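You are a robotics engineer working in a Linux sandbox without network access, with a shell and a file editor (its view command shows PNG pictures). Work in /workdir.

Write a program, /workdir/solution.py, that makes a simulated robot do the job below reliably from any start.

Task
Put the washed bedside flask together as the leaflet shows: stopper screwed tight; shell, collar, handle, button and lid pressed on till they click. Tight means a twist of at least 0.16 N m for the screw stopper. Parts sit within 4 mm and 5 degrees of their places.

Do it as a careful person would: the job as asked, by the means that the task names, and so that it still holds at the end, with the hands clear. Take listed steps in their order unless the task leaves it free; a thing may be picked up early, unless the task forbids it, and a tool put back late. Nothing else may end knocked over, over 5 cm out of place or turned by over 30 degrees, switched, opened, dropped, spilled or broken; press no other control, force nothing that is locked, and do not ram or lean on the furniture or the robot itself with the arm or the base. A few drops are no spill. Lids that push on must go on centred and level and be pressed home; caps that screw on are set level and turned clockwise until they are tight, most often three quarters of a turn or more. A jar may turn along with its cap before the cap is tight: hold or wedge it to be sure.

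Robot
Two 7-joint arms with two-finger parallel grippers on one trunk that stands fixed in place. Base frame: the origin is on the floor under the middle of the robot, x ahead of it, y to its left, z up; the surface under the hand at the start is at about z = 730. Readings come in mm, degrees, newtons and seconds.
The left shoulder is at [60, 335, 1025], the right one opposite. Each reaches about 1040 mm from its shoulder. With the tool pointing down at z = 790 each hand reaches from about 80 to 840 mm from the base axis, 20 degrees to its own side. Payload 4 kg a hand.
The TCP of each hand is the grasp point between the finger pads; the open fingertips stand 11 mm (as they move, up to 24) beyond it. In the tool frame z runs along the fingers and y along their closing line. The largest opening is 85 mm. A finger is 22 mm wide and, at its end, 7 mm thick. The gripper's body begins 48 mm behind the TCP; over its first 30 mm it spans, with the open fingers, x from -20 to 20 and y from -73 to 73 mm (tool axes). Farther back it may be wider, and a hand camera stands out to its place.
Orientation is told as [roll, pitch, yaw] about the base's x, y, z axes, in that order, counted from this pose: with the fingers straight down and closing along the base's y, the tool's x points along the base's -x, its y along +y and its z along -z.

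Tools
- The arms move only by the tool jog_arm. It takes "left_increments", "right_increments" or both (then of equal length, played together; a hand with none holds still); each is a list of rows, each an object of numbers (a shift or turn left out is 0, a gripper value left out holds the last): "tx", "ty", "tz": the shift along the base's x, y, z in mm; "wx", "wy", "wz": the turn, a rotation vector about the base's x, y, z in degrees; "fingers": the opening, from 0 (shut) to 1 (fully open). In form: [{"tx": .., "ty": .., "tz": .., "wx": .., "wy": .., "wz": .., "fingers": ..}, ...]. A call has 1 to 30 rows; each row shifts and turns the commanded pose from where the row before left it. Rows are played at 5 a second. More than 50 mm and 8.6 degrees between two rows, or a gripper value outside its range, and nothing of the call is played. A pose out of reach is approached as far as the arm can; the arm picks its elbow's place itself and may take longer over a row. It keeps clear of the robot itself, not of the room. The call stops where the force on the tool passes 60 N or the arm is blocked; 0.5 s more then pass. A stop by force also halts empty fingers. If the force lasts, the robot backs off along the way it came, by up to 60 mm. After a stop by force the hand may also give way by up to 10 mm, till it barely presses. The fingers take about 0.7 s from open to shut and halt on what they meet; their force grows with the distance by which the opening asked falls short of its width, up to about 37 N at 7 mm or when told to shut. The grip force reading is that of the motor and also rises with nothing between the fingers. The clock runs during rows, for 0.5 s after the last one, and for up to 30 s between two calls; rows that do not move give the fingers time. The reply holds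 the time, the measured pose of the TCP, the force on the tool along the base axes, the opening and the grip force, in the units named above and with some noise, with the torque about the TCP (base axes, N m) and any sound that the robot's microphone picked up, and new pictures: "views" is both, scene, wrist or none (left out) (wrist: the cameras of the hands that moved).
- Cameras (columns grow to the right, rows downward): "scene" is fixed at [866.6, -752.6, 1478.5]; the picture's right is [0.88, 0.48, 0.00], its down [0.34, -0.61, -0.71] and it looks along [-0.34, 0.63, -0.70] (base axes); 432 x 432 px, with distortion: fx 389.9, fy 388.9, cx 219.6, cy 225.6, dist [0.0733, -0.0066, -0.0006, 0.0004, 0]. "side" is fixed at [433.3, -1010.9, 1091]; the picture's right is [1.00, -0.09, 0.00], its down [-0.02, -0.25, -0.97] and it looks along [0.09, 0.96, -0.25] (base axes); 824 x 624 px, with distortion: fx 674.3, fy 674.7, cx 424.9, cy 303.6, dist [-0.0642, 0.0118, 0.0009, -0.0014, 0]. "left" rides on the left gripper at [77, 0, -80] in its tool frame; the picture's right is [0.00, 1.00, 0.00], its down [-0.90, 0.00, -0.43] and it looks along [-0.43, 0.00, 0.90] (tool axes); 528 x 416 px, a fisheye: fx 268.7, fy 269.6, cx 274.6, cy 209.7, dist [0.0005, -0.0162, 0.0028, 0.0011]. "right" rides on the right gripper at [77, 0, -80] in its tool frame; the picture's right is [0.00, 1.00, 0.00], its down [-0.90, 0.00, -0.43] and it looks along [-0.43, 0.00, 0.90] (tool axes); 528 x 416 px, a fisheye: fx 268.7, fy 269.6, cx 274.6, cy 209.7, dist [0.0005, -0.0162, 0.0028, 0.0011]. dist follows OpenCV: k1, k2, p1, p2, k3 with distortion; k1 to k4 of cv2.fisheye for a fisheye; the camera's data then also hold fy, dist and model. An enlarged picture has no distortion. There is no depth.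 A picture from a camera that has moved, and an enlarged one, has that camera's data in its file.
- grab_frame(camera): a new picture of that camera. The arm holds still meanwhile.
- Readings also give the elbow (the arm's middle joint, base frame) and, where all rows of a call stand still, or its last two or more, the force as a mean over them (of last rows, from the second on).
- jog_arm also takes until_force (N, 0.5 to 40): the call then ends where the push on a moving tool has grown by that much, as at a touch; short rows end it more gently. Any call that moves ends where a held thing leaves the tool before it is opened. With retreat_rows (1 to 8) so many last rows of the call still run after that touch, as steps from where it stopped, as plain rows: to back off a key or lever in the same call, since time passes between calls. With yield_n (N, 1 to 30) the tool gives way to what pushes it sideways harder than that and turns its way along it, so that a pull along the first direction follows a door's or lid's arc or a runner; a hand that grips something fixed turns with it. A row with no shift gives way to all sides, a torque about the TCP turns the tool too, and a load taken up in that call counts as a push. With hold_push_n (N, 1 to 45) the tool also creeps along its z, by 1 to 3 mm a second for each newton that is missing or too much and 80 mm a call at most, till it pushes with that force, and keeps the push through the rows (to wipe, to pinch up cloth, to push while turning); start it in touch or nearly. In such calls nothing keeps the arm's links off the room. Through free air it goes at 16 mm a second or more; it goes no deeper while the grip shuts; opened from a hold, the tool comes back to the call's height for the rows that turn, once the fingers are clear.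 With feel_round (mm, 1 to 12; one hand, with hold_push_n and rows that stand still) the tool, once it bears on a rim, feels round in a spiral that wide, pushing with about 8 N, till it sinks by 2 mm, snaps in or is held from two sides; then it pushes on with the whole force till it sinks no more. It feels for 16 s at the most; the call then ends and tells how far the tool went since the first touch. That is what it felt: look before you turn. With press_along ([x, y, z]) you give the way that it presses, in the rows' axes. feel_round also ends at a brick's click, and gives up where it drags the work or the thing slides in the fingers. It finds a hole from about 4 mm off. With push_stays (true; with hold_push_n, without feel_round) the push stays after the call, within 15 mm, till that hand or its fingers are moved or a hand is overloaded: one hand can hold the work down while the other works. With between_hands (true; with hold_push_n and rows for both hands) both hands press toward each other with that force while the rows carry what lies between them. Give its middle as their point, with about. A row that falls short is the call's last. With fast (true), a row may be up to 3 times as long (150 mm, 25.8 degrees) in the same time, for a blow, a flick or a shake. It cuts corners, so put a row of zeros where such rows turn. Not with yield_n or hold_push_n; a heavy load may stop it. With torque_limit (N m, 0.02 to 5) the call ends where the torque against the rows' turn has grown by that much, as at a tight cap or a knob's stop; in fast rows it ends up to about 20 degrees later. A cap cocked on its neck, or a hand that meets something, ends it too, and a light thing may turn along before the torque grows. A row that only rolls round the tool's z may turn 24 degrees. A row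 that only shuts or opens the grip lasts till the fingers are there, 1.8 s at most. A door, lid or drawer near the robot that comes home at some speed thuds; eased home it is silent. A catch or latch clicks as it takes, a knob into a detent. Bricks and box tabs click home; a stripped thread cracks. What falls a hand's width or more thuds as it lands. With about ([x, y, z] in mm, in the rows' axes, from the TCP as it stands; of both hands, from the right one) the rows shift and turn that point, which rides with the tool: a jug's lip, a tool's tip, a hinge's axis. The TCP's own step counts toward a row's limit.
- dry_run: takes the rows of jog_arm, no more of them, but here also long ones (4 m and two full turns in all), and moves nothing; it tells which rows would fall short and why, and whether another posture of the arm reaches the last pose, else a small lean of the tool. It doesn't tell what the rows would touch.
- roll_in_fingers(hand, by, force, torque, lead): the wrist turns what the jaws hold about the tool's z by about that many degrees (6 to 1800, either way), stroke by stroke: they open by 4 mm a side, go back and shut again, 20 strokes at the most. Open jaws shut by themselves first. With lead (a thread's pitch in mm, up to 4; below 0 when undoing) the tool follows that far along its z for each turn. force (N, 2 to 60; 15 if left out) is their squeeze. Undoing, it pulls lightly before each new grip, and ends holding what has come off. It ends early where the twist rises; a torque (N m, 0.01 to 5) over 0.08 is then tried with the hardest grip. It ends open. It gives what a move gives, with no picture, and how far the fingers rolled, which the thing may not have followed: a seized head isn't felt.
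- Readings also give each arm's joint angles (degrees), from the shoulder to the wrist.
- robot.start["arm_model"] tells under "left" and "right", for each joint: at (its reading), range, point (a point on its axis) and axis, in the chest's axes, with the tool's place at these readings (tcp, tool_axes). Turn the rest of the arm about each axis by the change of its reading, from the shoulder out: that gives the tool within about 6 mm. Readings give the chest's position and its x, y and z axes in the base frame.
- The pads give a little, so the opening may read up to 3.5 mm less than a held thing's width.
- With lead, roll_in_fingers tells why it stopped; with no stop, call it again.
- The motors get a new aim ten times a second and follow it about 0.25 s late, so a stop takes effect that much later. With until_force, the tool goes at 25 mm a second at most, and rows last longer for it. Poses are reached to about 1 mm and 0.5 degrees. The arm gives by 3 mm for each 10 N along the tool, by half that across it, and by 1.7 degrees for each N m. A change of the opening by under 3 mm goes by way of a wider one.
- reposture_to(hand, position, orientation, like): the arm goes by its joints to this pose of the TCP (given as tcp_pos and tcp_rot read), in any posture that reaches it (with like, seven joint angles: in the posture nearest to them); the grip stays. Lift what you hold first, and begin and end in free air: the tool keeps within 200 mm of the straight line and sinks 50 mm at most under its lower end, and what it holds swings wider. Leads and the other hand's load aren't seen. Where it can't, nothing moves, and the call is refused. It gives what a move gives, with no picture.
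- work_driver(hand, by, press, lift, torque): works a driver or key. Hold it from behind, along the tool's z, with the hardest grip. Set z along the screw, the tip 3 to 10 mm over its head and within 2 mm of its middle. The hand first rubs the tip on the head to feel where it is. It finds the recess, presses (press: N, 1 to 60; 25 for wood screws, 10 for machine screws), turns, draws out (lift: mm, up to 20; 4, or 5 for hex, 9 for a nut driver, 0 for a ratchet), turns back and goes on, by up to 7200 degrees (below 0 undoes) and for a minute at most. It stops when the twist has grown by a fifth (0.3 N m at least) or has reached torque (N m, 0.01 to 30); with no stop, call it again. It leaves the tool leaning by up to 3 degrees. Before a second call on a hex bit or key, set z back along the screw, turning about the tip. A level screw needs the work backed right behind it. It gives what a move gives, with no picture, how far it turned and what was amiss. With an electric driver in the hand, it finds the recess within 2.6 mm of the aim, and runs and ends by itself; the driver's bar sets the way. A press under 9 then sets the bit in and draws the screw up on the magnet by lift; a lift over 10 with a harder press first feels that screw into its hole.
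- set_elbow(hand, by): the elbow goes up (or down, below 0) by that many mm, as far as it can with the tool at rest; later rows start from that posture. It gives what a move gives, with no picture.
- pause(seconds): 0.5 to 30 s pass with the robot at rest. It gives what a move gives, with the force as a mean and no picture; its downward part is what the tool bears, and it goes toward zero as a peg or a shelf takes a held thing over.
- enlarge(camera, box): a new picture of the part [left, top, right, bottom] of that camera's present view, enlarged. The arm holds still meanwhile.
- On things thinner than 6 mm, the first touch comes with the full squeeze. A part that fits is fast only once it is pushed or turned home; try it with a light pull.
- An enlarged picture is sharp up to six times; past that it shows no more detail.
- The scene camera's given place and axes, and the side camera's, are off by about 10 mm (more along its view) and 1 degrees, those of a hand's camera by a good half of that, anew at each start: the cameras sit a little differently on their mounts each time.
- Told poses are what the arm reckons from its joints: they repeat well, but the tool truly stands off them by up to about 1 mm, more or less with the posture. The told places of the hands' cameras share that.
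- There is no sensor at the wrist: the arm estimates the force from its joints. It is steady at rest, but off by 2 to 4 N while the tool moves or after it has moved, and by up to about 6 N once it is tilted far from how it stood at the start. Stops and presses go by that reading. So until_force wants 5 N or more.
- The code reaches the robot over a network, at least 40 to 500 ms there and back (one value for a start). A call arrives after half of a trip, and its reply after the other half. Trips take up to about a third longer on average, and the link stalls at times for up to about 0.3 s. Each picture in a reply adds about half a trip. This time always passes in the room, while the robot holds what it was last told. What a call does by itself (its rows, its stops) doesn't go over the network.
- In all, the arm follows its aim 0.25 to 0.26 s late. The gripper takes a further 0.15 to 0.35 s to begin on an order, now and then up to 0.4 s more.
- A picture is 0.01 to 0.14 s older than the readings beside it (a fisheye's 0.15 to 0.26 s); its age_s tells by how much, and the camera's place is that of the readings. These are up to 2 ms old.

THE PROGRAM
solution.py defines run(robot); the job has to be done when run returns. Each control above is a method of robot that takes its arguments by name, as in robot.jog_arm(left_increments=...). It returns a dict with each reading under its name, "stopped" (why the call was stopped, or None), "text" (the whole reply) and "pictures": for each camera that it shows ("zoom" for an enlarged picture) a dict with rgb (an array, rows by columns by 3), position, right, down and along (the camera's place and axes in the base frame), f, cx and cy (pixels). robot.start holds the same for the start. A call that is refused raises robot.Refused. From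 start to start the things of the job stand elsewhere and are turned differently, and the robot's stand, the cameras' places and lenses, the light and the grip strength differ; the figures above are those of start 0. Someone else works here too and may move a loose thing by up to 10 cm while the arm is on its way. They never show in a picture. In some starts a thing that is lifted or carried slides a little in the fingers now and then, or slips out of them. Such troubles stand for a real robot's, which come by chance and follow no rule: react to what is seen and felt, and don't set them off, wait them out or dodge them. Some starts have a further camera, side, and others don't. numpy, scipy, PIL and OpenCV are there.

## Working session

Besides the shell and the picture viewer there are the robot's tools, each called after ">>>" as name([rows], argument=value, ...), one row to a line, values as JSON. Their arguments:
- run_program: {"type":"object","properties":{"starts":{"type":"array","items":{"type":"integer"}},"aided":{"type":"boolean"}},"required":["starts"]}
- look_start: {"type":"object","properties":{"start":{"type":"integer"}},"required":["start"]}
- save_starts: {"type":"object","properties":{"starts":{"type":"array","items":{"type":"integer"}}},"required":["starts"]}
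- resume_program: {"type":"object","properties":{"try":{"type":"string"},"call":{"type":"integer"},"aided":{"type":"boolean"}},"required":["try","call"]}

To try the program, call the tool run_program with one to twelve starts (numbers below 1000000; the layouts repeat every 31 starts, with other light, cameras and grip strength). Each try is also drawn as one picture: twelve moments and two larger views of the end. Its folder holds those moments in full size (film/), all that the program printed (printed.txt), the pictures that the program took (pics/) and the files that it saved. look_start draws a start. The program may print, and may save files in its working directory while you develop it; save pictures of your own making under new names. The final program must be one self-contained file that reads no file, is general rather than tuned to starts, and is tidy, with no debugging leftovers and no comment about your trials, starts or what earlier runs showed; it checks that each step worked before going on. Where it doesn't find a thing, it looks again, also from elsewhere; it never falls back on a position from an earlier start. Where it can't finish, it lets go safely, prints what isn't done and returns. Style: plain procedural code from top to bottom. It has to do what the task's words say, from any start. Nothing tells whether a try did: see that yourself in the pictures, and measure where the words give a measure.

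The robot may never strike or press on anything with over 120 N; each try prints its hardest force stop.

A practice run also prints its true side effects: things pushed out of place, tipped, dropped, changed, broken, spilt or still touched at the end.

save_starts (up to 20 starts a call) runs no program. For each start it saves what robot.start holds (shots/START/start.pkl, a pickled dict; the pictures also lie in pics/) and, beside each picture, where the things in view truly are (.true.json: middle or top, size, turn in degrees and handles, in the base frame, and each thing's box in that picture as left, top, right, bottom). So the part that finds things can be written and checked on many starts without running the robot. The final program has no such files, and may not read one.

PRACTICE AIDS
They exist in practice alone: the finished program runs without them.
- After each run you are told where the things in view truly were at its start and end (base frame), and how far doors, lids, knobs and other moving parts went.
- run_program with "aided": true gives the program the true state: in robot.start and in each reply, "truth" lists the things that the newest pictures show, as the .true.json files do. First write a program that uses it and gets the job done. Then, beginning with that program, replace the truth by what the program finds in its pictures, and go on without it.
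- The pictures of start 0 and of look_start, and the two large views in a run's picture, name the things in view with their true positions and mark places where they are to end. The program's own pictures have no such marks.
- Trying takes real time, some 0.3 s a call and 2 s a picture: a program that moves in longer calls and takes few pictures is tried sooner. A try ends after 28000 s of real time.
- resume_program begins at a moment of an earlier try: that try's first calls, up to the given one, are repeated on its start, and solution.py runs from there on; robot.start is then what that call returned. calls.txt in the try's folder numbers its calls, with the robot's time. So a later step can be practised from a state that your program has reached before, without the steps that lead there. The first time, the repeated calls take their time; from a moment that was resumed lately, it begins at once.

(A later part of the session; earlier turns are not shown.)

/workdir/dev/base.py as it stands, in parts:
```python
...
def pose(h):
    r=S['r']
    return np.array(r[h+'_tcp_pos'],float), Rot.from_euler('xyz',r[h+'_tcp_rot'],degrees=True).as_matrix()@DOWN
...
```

```bash
cd /workdir && for s in 0 1 2 3 4 5 6 7; do echo "#### $s"; grep -nE "=====|TROUBLE|heard" runs/023_start$s/dev.txt | sed -E 's/J \[[^]]*\]//' | cut -c1-200 | awk '{ if ($0 ~ /=====/) printf "%s | ", $NF; else print "\n" $0 }' | grep -v '^$' | grep -vE "heard: snap$" | cut -c1-220; done
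```

```text
#### 0
foot | foot | cushion | shell | 
94:[67 140s]     jog r 11 {'until_force': 6} [528.3, -42.6, 878.1] [0.1, -0.2, 165.1] F [2.6, -0.3, 1.6] Tz 0.09 op 70.7 36.8  heard: snap stopped in row 10 (right hand): the force on the tool changed
liner | 
108:[78 158s] TROUBLE liner: stopped in row 8 (left hand): the held thing left the tool; the commanded pose is now the measured one
liner | liner | spacer | seal | collar | 
188:[151 278s]     jog r 12 {'until_force': 6} [529.1, -42.9, 950.6] [-0.2, 0.1, 150.0] F [0.8, 0.7, 1.7] Tz -0.01 op 58.0 36.7  heard: snap stopped in row 11 (right hand): the force on the tool chang
handle | 
224:[185 330s]     jog r 5 {'until_force': 7} [549.7, -110.2, 937.5] [0.4, 50.3, -74.8] F [2.7, -1.7, 1.3] Tz 0.35 op 17.9 37.0  heard: snap stopped in row 5 (right hand): the force on the tool change
strainer | stopper | tighten | button | 
299:[252 508s] TROUBLE button: stopped in row 7 (right hand): the held thing left the tool; the commanded pose is now the measured one
button | button | 
316:[267 530s] TROUBLE button: the fingers did not get it
button | 
325:[273 539s] TROUBLE button: the fingers did not get it
button | 
334:[279 550s] TROUBLE button: the fingers did not get it
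button | 
343:[285 560s] TROUBLE button: the fingers did not get it
#### 1
foot | cushion | shell | 
83:[58 119s]     jog l 11 {'until_force': 6} [565.9, 36.6, 877.7] [-0.3, -0.2, -119.8] F [-0.9, -1.7, -1.3] Tz 0.1 op 70.9 37.0  heard: snap stopped in row 10 (left hand): the force on the tool change
liner | spacer | seal | 
129:[97 184s] TROUBLE seal: neither hand can get at it
seal | 
132:[97 184s] TROUBLE seal: neither hand can get at it
seal | 
135:[97 184s] TROUBLE seal: neither hand can get at it
seal | 
138:[97 184s] TROUBLE seal: neither hand can get at it
seal | 
141:[97 184s] TROUBLE seal: neither hand can get at it
seal | 
144:[97 184s] TROUBLE seal: neither hand can get at it
#### 2
foot | foot | cushion | shell | 
98:[71 146s]     jog l 11 {'until_force': 6} [437.4, 40.8, 878.4] [0.0, 0.4, -134.9] F [1.0, 1.6, 1.7] Tz 0.04 op 71.3 30.1  heard: snap stopped in row 10 (left hand): the force on the tool changed by
liner | spacer | seal | collar | 
177:[142 265s]     jog r 7 {'until_force': 6} [437.7, 37.4, 953.2] [0.1, 29.9, -90.2] F [-1.5, -1.6, 8.1] Tz 0.0 op 57.2 29.6  heard: snap, pop
refasten | 
182:[145 269s] TROUBLE POP
handle | 
204:[164 316s] TROUBLE handle: it stood turned
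handle | 
213:[171 326s]     jog r 28  [815.7, -120.0, 1054.4] [-0.2, 39.5, 165.4] F [-2.6, 2.6, -1.2] Tz -0.38 op 0.0 24.2  heard: thud stopped in row 9 (right hand): the held thing left the tool; the commande
214:[171 326s] TROUBLE handle: stopped in row 9 (right hand): the held thing left the tool; the commanded pose is now the measured one
handle | 
235:[201 383s] TROUBLE handle: the handle is nowhere to be seen
handle | handle | 
251:[223 436s] TROUBLE handle: the handle is nowhere to be seen
handle | handle | 
267:[245 494s] TROUBLE handle: the handle is nowhere to be seen
handle | handle | 
283:[267 550s] TROUBLE handle: the handle is nowhere to be seen
#### 3
foot | cushion | 
51:[27 52s] TROUBLE cushion: there is no clear way
cushion | 
54:[27 52s] TROUBLE cushion: there is no clear way
cushion | 
57:[27 52s] TROUBLE cushion: there is no clear way
cushion | 
60:[27 52s] TROUBLE cushion: there is no clear way
cushion | 
63:[27 52s] TROUBLE cushion: there is no clear way
cushion | 
66:[27 52s] TROUBLE cushion: there is no clear way
84:[27 52s] TROUBLE CRASH RuntimeError('there is no clear way') ['foot']
#### 4
foot | foot | cushion | shell | 
98:[71 161s]     jog l 11 {'until_force': 6} [492.6, -4.2, 878.4] [-0.4, 0.0, -134.9] F [1.7, 0.5, -2.7] Tz -0.02 op 71.3 35.7  heard: snap stopped in row 10 (left hand): the force on the tool changed
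liner | spacer | seal | collar | 
165:[129 268s] TROUBLE collar: it stood turned
collar | 
182:[144 301s]     jog r 15 {'until_force': 6} [485.7, -3.9, 952.9] [0.1, 40.1, -180.0] F [-1.1, -1.2, 2.0] Tz 0.1 op 57.2 35.4  heard: snap, pop stopped in row 11 (right hand): the force on the tool 
refasten | 
187:[147 304s] TROUBLE POP
194:[154 324s]     jog r 4 {'until_force': 5} [493.7, -4.8, 847.7] [1.5, 80.0, -58.5] F [-0.2, -1.4, -1.7] Tz -0.2 op 70.5 35.7  heard: snap stopped in row 4 (right hand): the force on the tool change
handle | handle | 
272:[227 445s] TROUBLE handle: it does not go home
handle | 
strainer | stopper | 
336:[285 549s]     jog r 11 {'until_force': 6} [492.4, -3.8, 986.8] [-0.5, 49.9, 149.9] F [0.7, 0.5, 1.2] Tz 0.04 op 45.1 34.7  heard: pop stopped in row 8 (right hand): the force on the tool changed 
refasten | 
341:[288 553s] TROUBLE POP
tighten | button | 
406:[350 754s]     jog r 11 {'until_force': 6} [489.1, -30.3, 999.7] [-0.1, 0.0, 150.1] F [-1.2, 1.0, -0.4] Tz 0.09 op 21.9 35.6  heard: snap stopped in row 11 (right hand): the force on the tool chan
lid | 
#### 5
foot | foot | cushion | shell | 
98:[71 181s]     jog l 11 {'until_force': 6} [524.9, 33.4, 877.9] [0.0, -0.1, -150.1] F [-1.4, 0.1, -0.5] Tz 0.09 op 71.2 41.7  heard: snap stopped in row 11 (left hand): the force on the tool changed
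liner | spacer | seal | collar | 
178:[143 338s]     jog l 11 {'until_force': 6} [525.5, 39.2, 953.4] [0.3, 20.1, 89.6] F [-0.4, -0.1, -1.5] Tz -0.01 op 57.6 41.4  heard: snap stopped in row 9 (left hand): the force on the tool change
handle | 
strainer | stopper | tighten | 
253:[211 497s]     rol l 0 {'by': 720, 'force': 30, 'torque': 0.3, 'lead': 4.0} [525.9, 37.1, 984.4] [-0.3, 0.0, 147.3] F [0.1, 0.0, -1.0] Tz 0.06 op 46.0 41.7  heard: pop fingers rolled: 240.0 stroke
refasten | 
274:[230 580s] TROUBLE POP
275:[230 580s] TROUBLE button: there is no clear way
button | 
291:[244 608s]     jog r 11 {'until_force': 6} [555.1, 54.5, 1001.4] [0.1, 10.4, -75.2] F [-0.6, 0.6, 0.8] Tz 0.13 op 21.6 41.9  heard: snap stopped in row 8 (right hand): the force on the tool change
lid | 
#### 6
foot | foot | cushion | shell | 
97:[70 148s]     jog r 7 {'until_force': 6} [499.5, -101.3, 877.8] [0.3, 0.2, 120.1] F [-1.9, 2.5, 2.9] Tz -0.01 op 70.7 26.5  heard: snap stopped in row 6 (right hand): the force on the tool changed 
liner | spacer | seal | collar | 
175:[140 277s]     jog r 11 {'until_force': 6} [500.4, -102.3, 952.1] [-0.3, 9.9, -59.6] F [-2.1, -0.4, -1.7] Tz 0.1 op 58.1 26.7  heard: snap stopped in row 9 (right hand): the force on the tool chan
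handle | handle | 
strainer | stopper | tighten | 
270:[226 489s]     rol r 0 {'by': 720, 'force': 30, 'torque': 0.3, 'lead': 4.0} [492.5, -99.2, 982.1] [-0.9, 0.1, -94.4] F [-2.1, 0.6, -0.2] Tz -0.34 op 45.9 26.4  heard: pop fingers rolled: 1.0 strok
refasten | 
285:[239 522s] TROUBLE POP
button | 
326:[278 603s]     jog r 12 {'until_force': 6} [471.4, -87.7, 1000.5] [0.3, 0.1, -89.9] F [-3.5, 1.6, 2.5] Tz -0.15 op 22.1 26.5  heard: snap stopped in row 10 (right hand): the force on the tool chan
lid | 
351:[301 636s]     jog r 1  [472.4, -86.4, 988.7] [0.3, 0.1, -90.0] F [-2.6, 0.1, 13.0] Tz -0.08 op 58.1 27.2  heard: pop
refasten | 
359:[307 642s] TROUBLE POP
365:[313 661s]     jog l 4 {'until_force': 5} [471.2, -87.6, 847.1] [0.0, 80.1, -160.1] F [-0.3, 0.8, -0.1] Tz -0.51 op 70.7 26.7  heard: snap stopped in row 4 (left hand): the force on the tool chang
372:[320 682s]     jog r 3  [472.5, -87.1, 952.5] [0.3, 0.4, -114.9] F [-1.3, -0.1, 4.7] Tz -0.05 op 67.7 22.4  heard: pop
refasten | 
394:[340 726s] TROUBLE POP
#### 7
foot | cushion | shell | 
82:[57 128s]     jog l 11 {'until_force': 6} [325.7, -157.0, 877.8] [-0.1, 0.2, -149.7] F [-0.4, 1.2, -2.1] Tz -0.01 op 71.6 31.7  heard: snap stopped in row 10 (left hand): the force on the tool chan
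liner | spacer | seal | collar | 
159:[126 247s]     jog r 11 {'until_force': 6} [326.8, -157.1, 950.5] [0.2, -0.1, 104.7] F [-1.2, 1.9, 1.6] Tz 0.0 op 58.0 31.5  heard: snap stopped in row 10 (right hand): the force on the tool chang
handle | 
strainer | stopper | tighten | button | 
278:[236 504s]     jog l 12 {'until_force': 6} [313.0, -142.6, 999.6] [0.0, -0.1, 44.7] F [0.6, 0.0, 1.1] Tz -0.07 op 22.1 32.0  heard: snap stopped in row 12 (left hand): the force on the tool change
lid | 
304:[260 540s]     jog r 1  [314.0, -142.9, 988.0] [0.0, 0.2, -74.9] F [-2.7, -0.9, 13.0] Tz 0.01 op 58.0 32.0  heard: snap, pop
refasten | 
310:[264 545s] TROUBLE POP
316:[270 563s]     jog l 4 {'until_force': 5} [312.6, -143.5, 847.2] [-0.5, 80.1, -169.5] F [-0.7, -0.7, -1.3] Tz -0.34 op 71.2 31.8  heard: snap stopped in row 4 (left hand): the force on the tool ch
323:[277 580s]     jog l 3  [313.7, -144.2, 953.4] [0.2, 0.1, 176.2] F [1.3, 2.0, 5.4] Tz -0.02 op 66.8 27.8  heard: pop
refasten | 
343:[295 620s] TROUBLE POP
348:[300 635s]     jog l 3 {'until_force': 5} [313.5, -144.2, 847.0] [-0.2, 80.0, -169.5] F [2.5, -0.3, -0.8] Tz -0.34 op 71.2 31.8  heard: snap stopped in row 3 (left hand): the force on the tool cha
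```

```bash
cd /workdir && cat > dev/show.sh <<'E'
#!/bin/sh
# sh dev/show.sh RUN from to
sed -n "$2,$3p" runs/$1/dev.txt | sed -E "s/J \[[^]]*\]//; s/\{'until_force': ([0-9]+)\}/uf\1/; s/stopped in row ([0-9]+) \([a-z ]*\): /STOP\1 /; s/the force on the tool changed by/F+/; s/; the commanded pose.*//; s/ +/ /g" | cut -c1-${4:-190}
E
sh dev/show.sh 023_start2 163 200; echo; sh dev/show.sh 023_start4 172 200
```

```text
[128 243s] jog r 14 [768.3, -42.7, 841.2] [0.0, 29.8, -130.1] F [0.4, 1.2, 0.1] Tz -0.19 op 74.0 0.1 
[129 244s] set r 0 {'by': 8.111476813833178} [768.3, -42.6, 841.3] [0.0, 29.8, -130.1] F [-0.5, 1.7, 0.4] Tz -0.19 op 74.0 0.0 
[130 244s] SIGHT collar ok 0.92 [770.7 -38.5 730. ] moved [-0.7 0.6 0. ] err [ 0.5 -0.5 -0.2] dyaw 0.1 tilt 0 z [730.0, 794.0]
[131 246s] jog r 3 [767.3, -42.3, 824.2] [0.1, 29.8, -129.1] F [-0.6, 0.7, -1.1] Tz -0.24 op 74.0 0.0 
[132 248s] jog r 5 uf10 [768.0, -42.1, 800.8] [0.1, 29.9, -129.1] F [-1.6, 0.7, 0.9] Tz -0.28 op 74.0 0.1 
[133 249s] jog r 3 [768.0, -42.2, 801.1] [0.1, 29.9, -128.7] F [-0.9, 0.7, 1.0] Tz -0.32 op 57.2 29.5 
[134 249s] SIGHT collar ok 0.91 [771.3 -39.1 730. ] moved [ 0.4 -0.4 0. ] err [ 0.1 -0. -0.2] dyaw -0.6 tilt 0 z [730.0, 794.0]
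[135 254s] jog r 17 [438.5, -69.4, 1029.0] [0.1, 29.8, -90.1] F [-1.0, 1.0, -0.2] Tz -0.26 op 57.2 29.7 
[136 254s] GRIP collar 0.81 d [ 0.5 0. -0.6] -0.4 err [ 1. -0.6 -0.3] dyaw -0.0 tilt 0 z [958.0, 1022.0]
[137 254s] SIGHT shell ok 0.71 [438.2 42. 742. ] moved [-0.8 2. 0. ] err [1.2 1. 0. ] dyaw 0.0 tilt 0 z [742.0, 892.0]
[138 256s] jog r 6 [437.3, 37.6, 1028.5] [0.1, 29.8, -90.2] F [-1.0, -0.3, -1.5] Tz -0.34 op 57.2 29.8 
[139 257s] jog r 3 [437.3, 37.9, 1009.5] [0.2, 29.8, -90.1] F [-0.6, 1.2, -0.3] Tz -0.11 op 57.2 29.9 
[140 261s] jog r 15 uf7 [438.0, 37.6, 958.7] [0.0, 29.7, -90.2] F [-0.9, 2.0, 1.8] Tz -0.23 op 57.2 29.2 
[141 263s] jog r 11 uf6 [437.6, 37.3, 954.3] [0.1, 29.8, -90.2] F [-1.8, -0.3, 3.3] Tz -0.25 op 57.2 30.0 STOP8 F+ as much as was asked
[142 265s] jog r 7 uf6 [437.7, 37.4, 953.2] [0.1, 29.9, -90.2] F [-1.5, -1.6, 8.1] Tz 0.0 op 57.2 29.6 heard: snap, pop
[143 267s] jog r 3 [437.6, 37.3, 953.2] [0.1, 29.9, -90.2] F [0.1, 0.5, -0.1] Tz 0.05 op 70.0 0.1 
[144 269s] jog r 5 [437.7, 37.4, 988.8] [0.1, 29.9, -90.2] F [-0.5, 1.2, -1.5] Tz -0.22 op 70.0 0.1 
[145 269s] SIGHT collar ok 0.89 [438. 41.7 882. ] moved [-0.3 -0.3 0. ] err [ 0.9 0.1 -0.2] dyaw -0.1 tilt 0 z [882.0, 946.0]
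[145 269s] ===== refasten
[145 269s] TROUBLE POP
[146 273s] jog r 17 [472.7, -17.3, 858.5] [0.3, 80.3, -59.7] F [-0.9, 0.9, 0.8] Tz -0.47 op 84.8 0.2 
[147 276s] set r 0 {'by': 98.38490208024996} [472.8, -17.6, 858.9] [0.5, 80.2, -59.5] F [0.2, -0.4, -0.3] Tz -0.28 op 84.8 0.2 
[148 276s] SIGHT shell ok 0.79 [437.5 42.4 742. ] moved [-0.7 0.3 0. ] err [0.5 1.4 0. ] dyaw 0.0 tilt 0 z [742.0, 892.0]
[149 279s] jog r 15 uf10 [437.4, 42.6, 846.6] [0.2, 80.3, -59.8] F [1.9, -0.8, 0.2] Tz -0.07 op 84.8 0.1 
[150 281s] jog r 3 [437.5, 42.3, 847.0] [0.4, 80.3, -59.5] F [0.8, -0.5, 1.2] Tz -0.1 op 70.4 28.9 heard: snap
[151 283s] jog r 5 [437.5, 42.3, 846.9] [0.4, 80.3, -59.6] F [0.7, 0.9, -0.2] Tz -0.24 op 85.1 0.0 
[152 284s] jog r 5 [472.4, -17.4, 859.0] [0.4, 80.3, -59.6] F [-0.6, 0.9, 0.2] Tz -0.47 op 85.1 0.0 
[153 290s] jog r 21 [450.2, -449.5, 1059.6] [0.0, -0.3, -113.6] F [-0.7, 0.5, -0.3] Tz 0.03 op 85.1 0.2 
[154 295s] jog l 25 [437.2, 42.0, 1020.3] [0.0, -0.3, 104.8] F [-0.1, 1.2, -0.2] Tz -0.09 op 73.6 0.1 
[155 295s] SIGHT collar ok 0.84 [437.9 41.5 882. ] moved [ 0.3 -0.9 0. ] err [-0.2 -1.1 -0.2] dyaw -0.2 tilt 0 z [882.0, 946.0]
[156 299s] jog l 15 uf10 [437.7, 42.0, 949.9] [0.1, -0.3, 104.8] F [-0.7, 0.5, 0.7] Tz -0.03 op 73.6 0.1 
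[157 301s] jog l 3 [437.8, 41.8, 950.2] [0.0, -0.3, 104.6] F [-0.2, 0.8, 0.7] Tz 0.02 op 57.6 29.2 
[158 302s] jog l 4 uf5 [437.8, 41.8, 950.2] [0.0, -0.3, 104.6] F [0.0, 0.9, 0.8] Tz 0.08 op 57.6 29.6 STOP4 F+ as much as was asked
[159 304s] jog l 5 [437.9, 41.8, 950.3] [0.4, 0.1, 104.6] F [0.5, 0.5, 0.0] Tz 0.14 op 74.0 0.1 
[160 306s] jog l 5 [437.7, 41.6, 1021.5] [-0.1, -0.1, 104.6] F [1.0, 1.4, 0.1] Tz 0.05 op 74.0 0.0 
[160 306s] ===== handle
[160 306s] PLAN handle 2.3 right tilt 40.0 goal [468.3 185.6 730. ] 15.0
[161 309s] jog l 13 [449.8, 450.2, 1059.9] [0.2, 0.1, 158.7] F [-0.2, 0.9, 0.2] Tz 0.04 op 74.0 0.0 

[134 280s] jog r 5 uf10 [863.9, -126.1, 800.4] [0.2, 40.0, 162.6] F [-0.3, -0.6, 1.4] Tz 0.14 op 73.2 0.2 
[135 282s] jog r 3 [863.6, -125.8, 800.7] [0.0, 40.0, 162.6] F [0.0, -1.3, 0.1] Tz 0.2 op 57.5 35.6 
[136 282s] SIGHT collar ok 0.62 [ 871.5 -128.5 730. ] moved [ 0.1 -0.2 0. ] err [-0.9 -0.9 -0.2] dyaw 0.6 tilt 0 z [730.0, 794.0]
[137 288s] jog r 23 [376.0, -5.4, 1028.8] [0.0, 40.1, 180.0] F [-0.6, -0.7, 1.1] Tz 0.02 op 57.5 35.5 
[138 288s] GRIP collar 0.86 d [ 1.3 0. -0.8] 0.2 err [-0.6 -0.8 -0.1] dyaw -0.0 tilt 0 z [958.0, 1022.0]
[139 288s] SIGHT shell ok 0.51 [494.6 -3.7 742. ] moved [0.3 1.5 0. ] err [ 1.6 -0.7 0. ] dyaw -0.0 tilt 0 z [742.0, 892.0]
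[140 291s] jog r 6 [486.4, -3.4, 1028.2] [0.0, 40.0, 180.0] F [-1.1, 0.4, 0.1] Tz -0.04 op 57.5 36.4 
[141 293s] jog r 3 [486.1, -3.6, 1008.7] [0.0, 40.1, 180.0] F [-0.2, -0.3, -0.5] Tz 0.12 op 57.5 35.2 
[142 297s] jog r 15 uf7 [486.3, -3.7, 962.5] [0.0, 40.0, 180.0] F [-0.6, -1.1, 1.0] Tz 0.07 op 57.5 35.4 STOP15 F+ as much as was asked
[143 298s] jog r 2 uf7 [486.5, -3.5, 962.3] [0.1, 40.1, -180.0] F [-0.5, -1.0, 5.9] Tz 0.02 op 57.5 35.7 
[144 301s] jog r 15 uf6 [485.7, -3.9, 952.9] [0.1, 40.1, -180.0] F [-1.1, -1.2, 2.0] Tz 0.1 op 57.2 35.4 heard: snap, pop STOP11 F+ as much as was asked
[145 303s] jog r 3 [486.5, -3.4, 953.1] [0.1, 40.1, -180.0] F [-0.8, -0.6, 1.3] Tz 0.05 op 69.7 0.0 
[146 304s] jog r 5 [486.4, -2.9, 993.1] [0.1, 40.1, -180.0] F [-0.3, 0.4, 0.0] Tz -0.1 op 69.7 0.2 
[147 304s] SIGHT collar ok 0.71 [493.1 -3.7 882. ] moved [-1.6 -0. 0. ] err [-1. -1. -0.2] dyaw -0.1 tilt 0 z [882.0, 946.0]
[147 304s] ===== refasten
[147 304s] TROUBLE POP
[148 312s] jog r 30 [529.0, -63.1, 859.3] [-0.7, 80.0, -60.6] F [0.5, 0.8, -2.7] Tz 0.2 op 85.3 0.1 
[149 313s] jog r 2 [529.1, -63.1, 859.3] [-0.8, 80.0, -60.7] F [0.6, 0.9, -2.9] Tz 0.2 op 85.3 0.0 
[150 316s] set r 0 {'by': 135.91690563271675} [528.9, -63.1, 859.2] [-1.3, 80.0, -61.3] F [-1.3, -1.4, -2.1] Tz -0.35 op 85.3 0.1 
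[151 316s] SIGHT shell ok 0.84 [494. -3.9 742. ] moved [-0.6 -0.2 0. ] err [-0. -0.9 0. ] dyaw -0.0 tilt 0 z [742.0, 892.0]
[152 320s] jog r 14 uf10 [493.7, -4.1, 847.2] [1.6, 80.0, -58.3] F [-0.6, -3.1, -1.0] Tz -0.32 op 85.3 0.0 
[153 322s] jog r 3 [494.0, -4.3, 847.4] [1.6, 80.0, -58.3] F [-0.4, -2.0, -1.0] Tz -0.29 op 70.5 35.3 
[154 324s] jog r 4 uf5 [493.7, -4.8, 847.7] [1.5, 80.0, -58.5] F [-0.2, -1.4, -1.7] Tz -0.2 op 70.5 35.7 heard: snap STOP4 F+ as much as was asked
[155 325s] jog r 5 [494.5, -4.3, 847.5] [1.4, 80.0, -58.5] F [-0.6, -1.6, -2.1] Tz -0.24 op 85.3 0.0 
[156 327s] jog r 5 [528.6, -63.6, 859.6] [-1.2, 79.9, -61.2] F [-2.2, 3.1, -2.3] Tz -0.17 op 85.3 0.2 
[157 332s] jog r 20 [450.2, -449.8, 1060.2] [-0.1, -0.1, -106.6] F [-1.7, 1.1, 0.0] Tz 0.13 op 85.3 0.1 
[158 336s] jog l 16 [493.7, -3.9, 1020.5] [0.0, 0.2, -165.1] F [1.1, 1.6, -1.9] Tz -0.14 op 73.7 0.0 
[159 336s] SIGHT collar ok 0.64 [491.6 -3.4 882. ] moved [-2.4 0.4 0. ] err [-1.5 -0.7 -0.2] dyaw 0.1 tilt 0 z [882.0, 946.0]
[160 341s] jog l 15 uf10 [491.7, -3.5, 950.1] [0.0, 0.2, -165.1] F [0.1, 1.7, -0.8] Tz 0.25 op 73.7 0.1 
```

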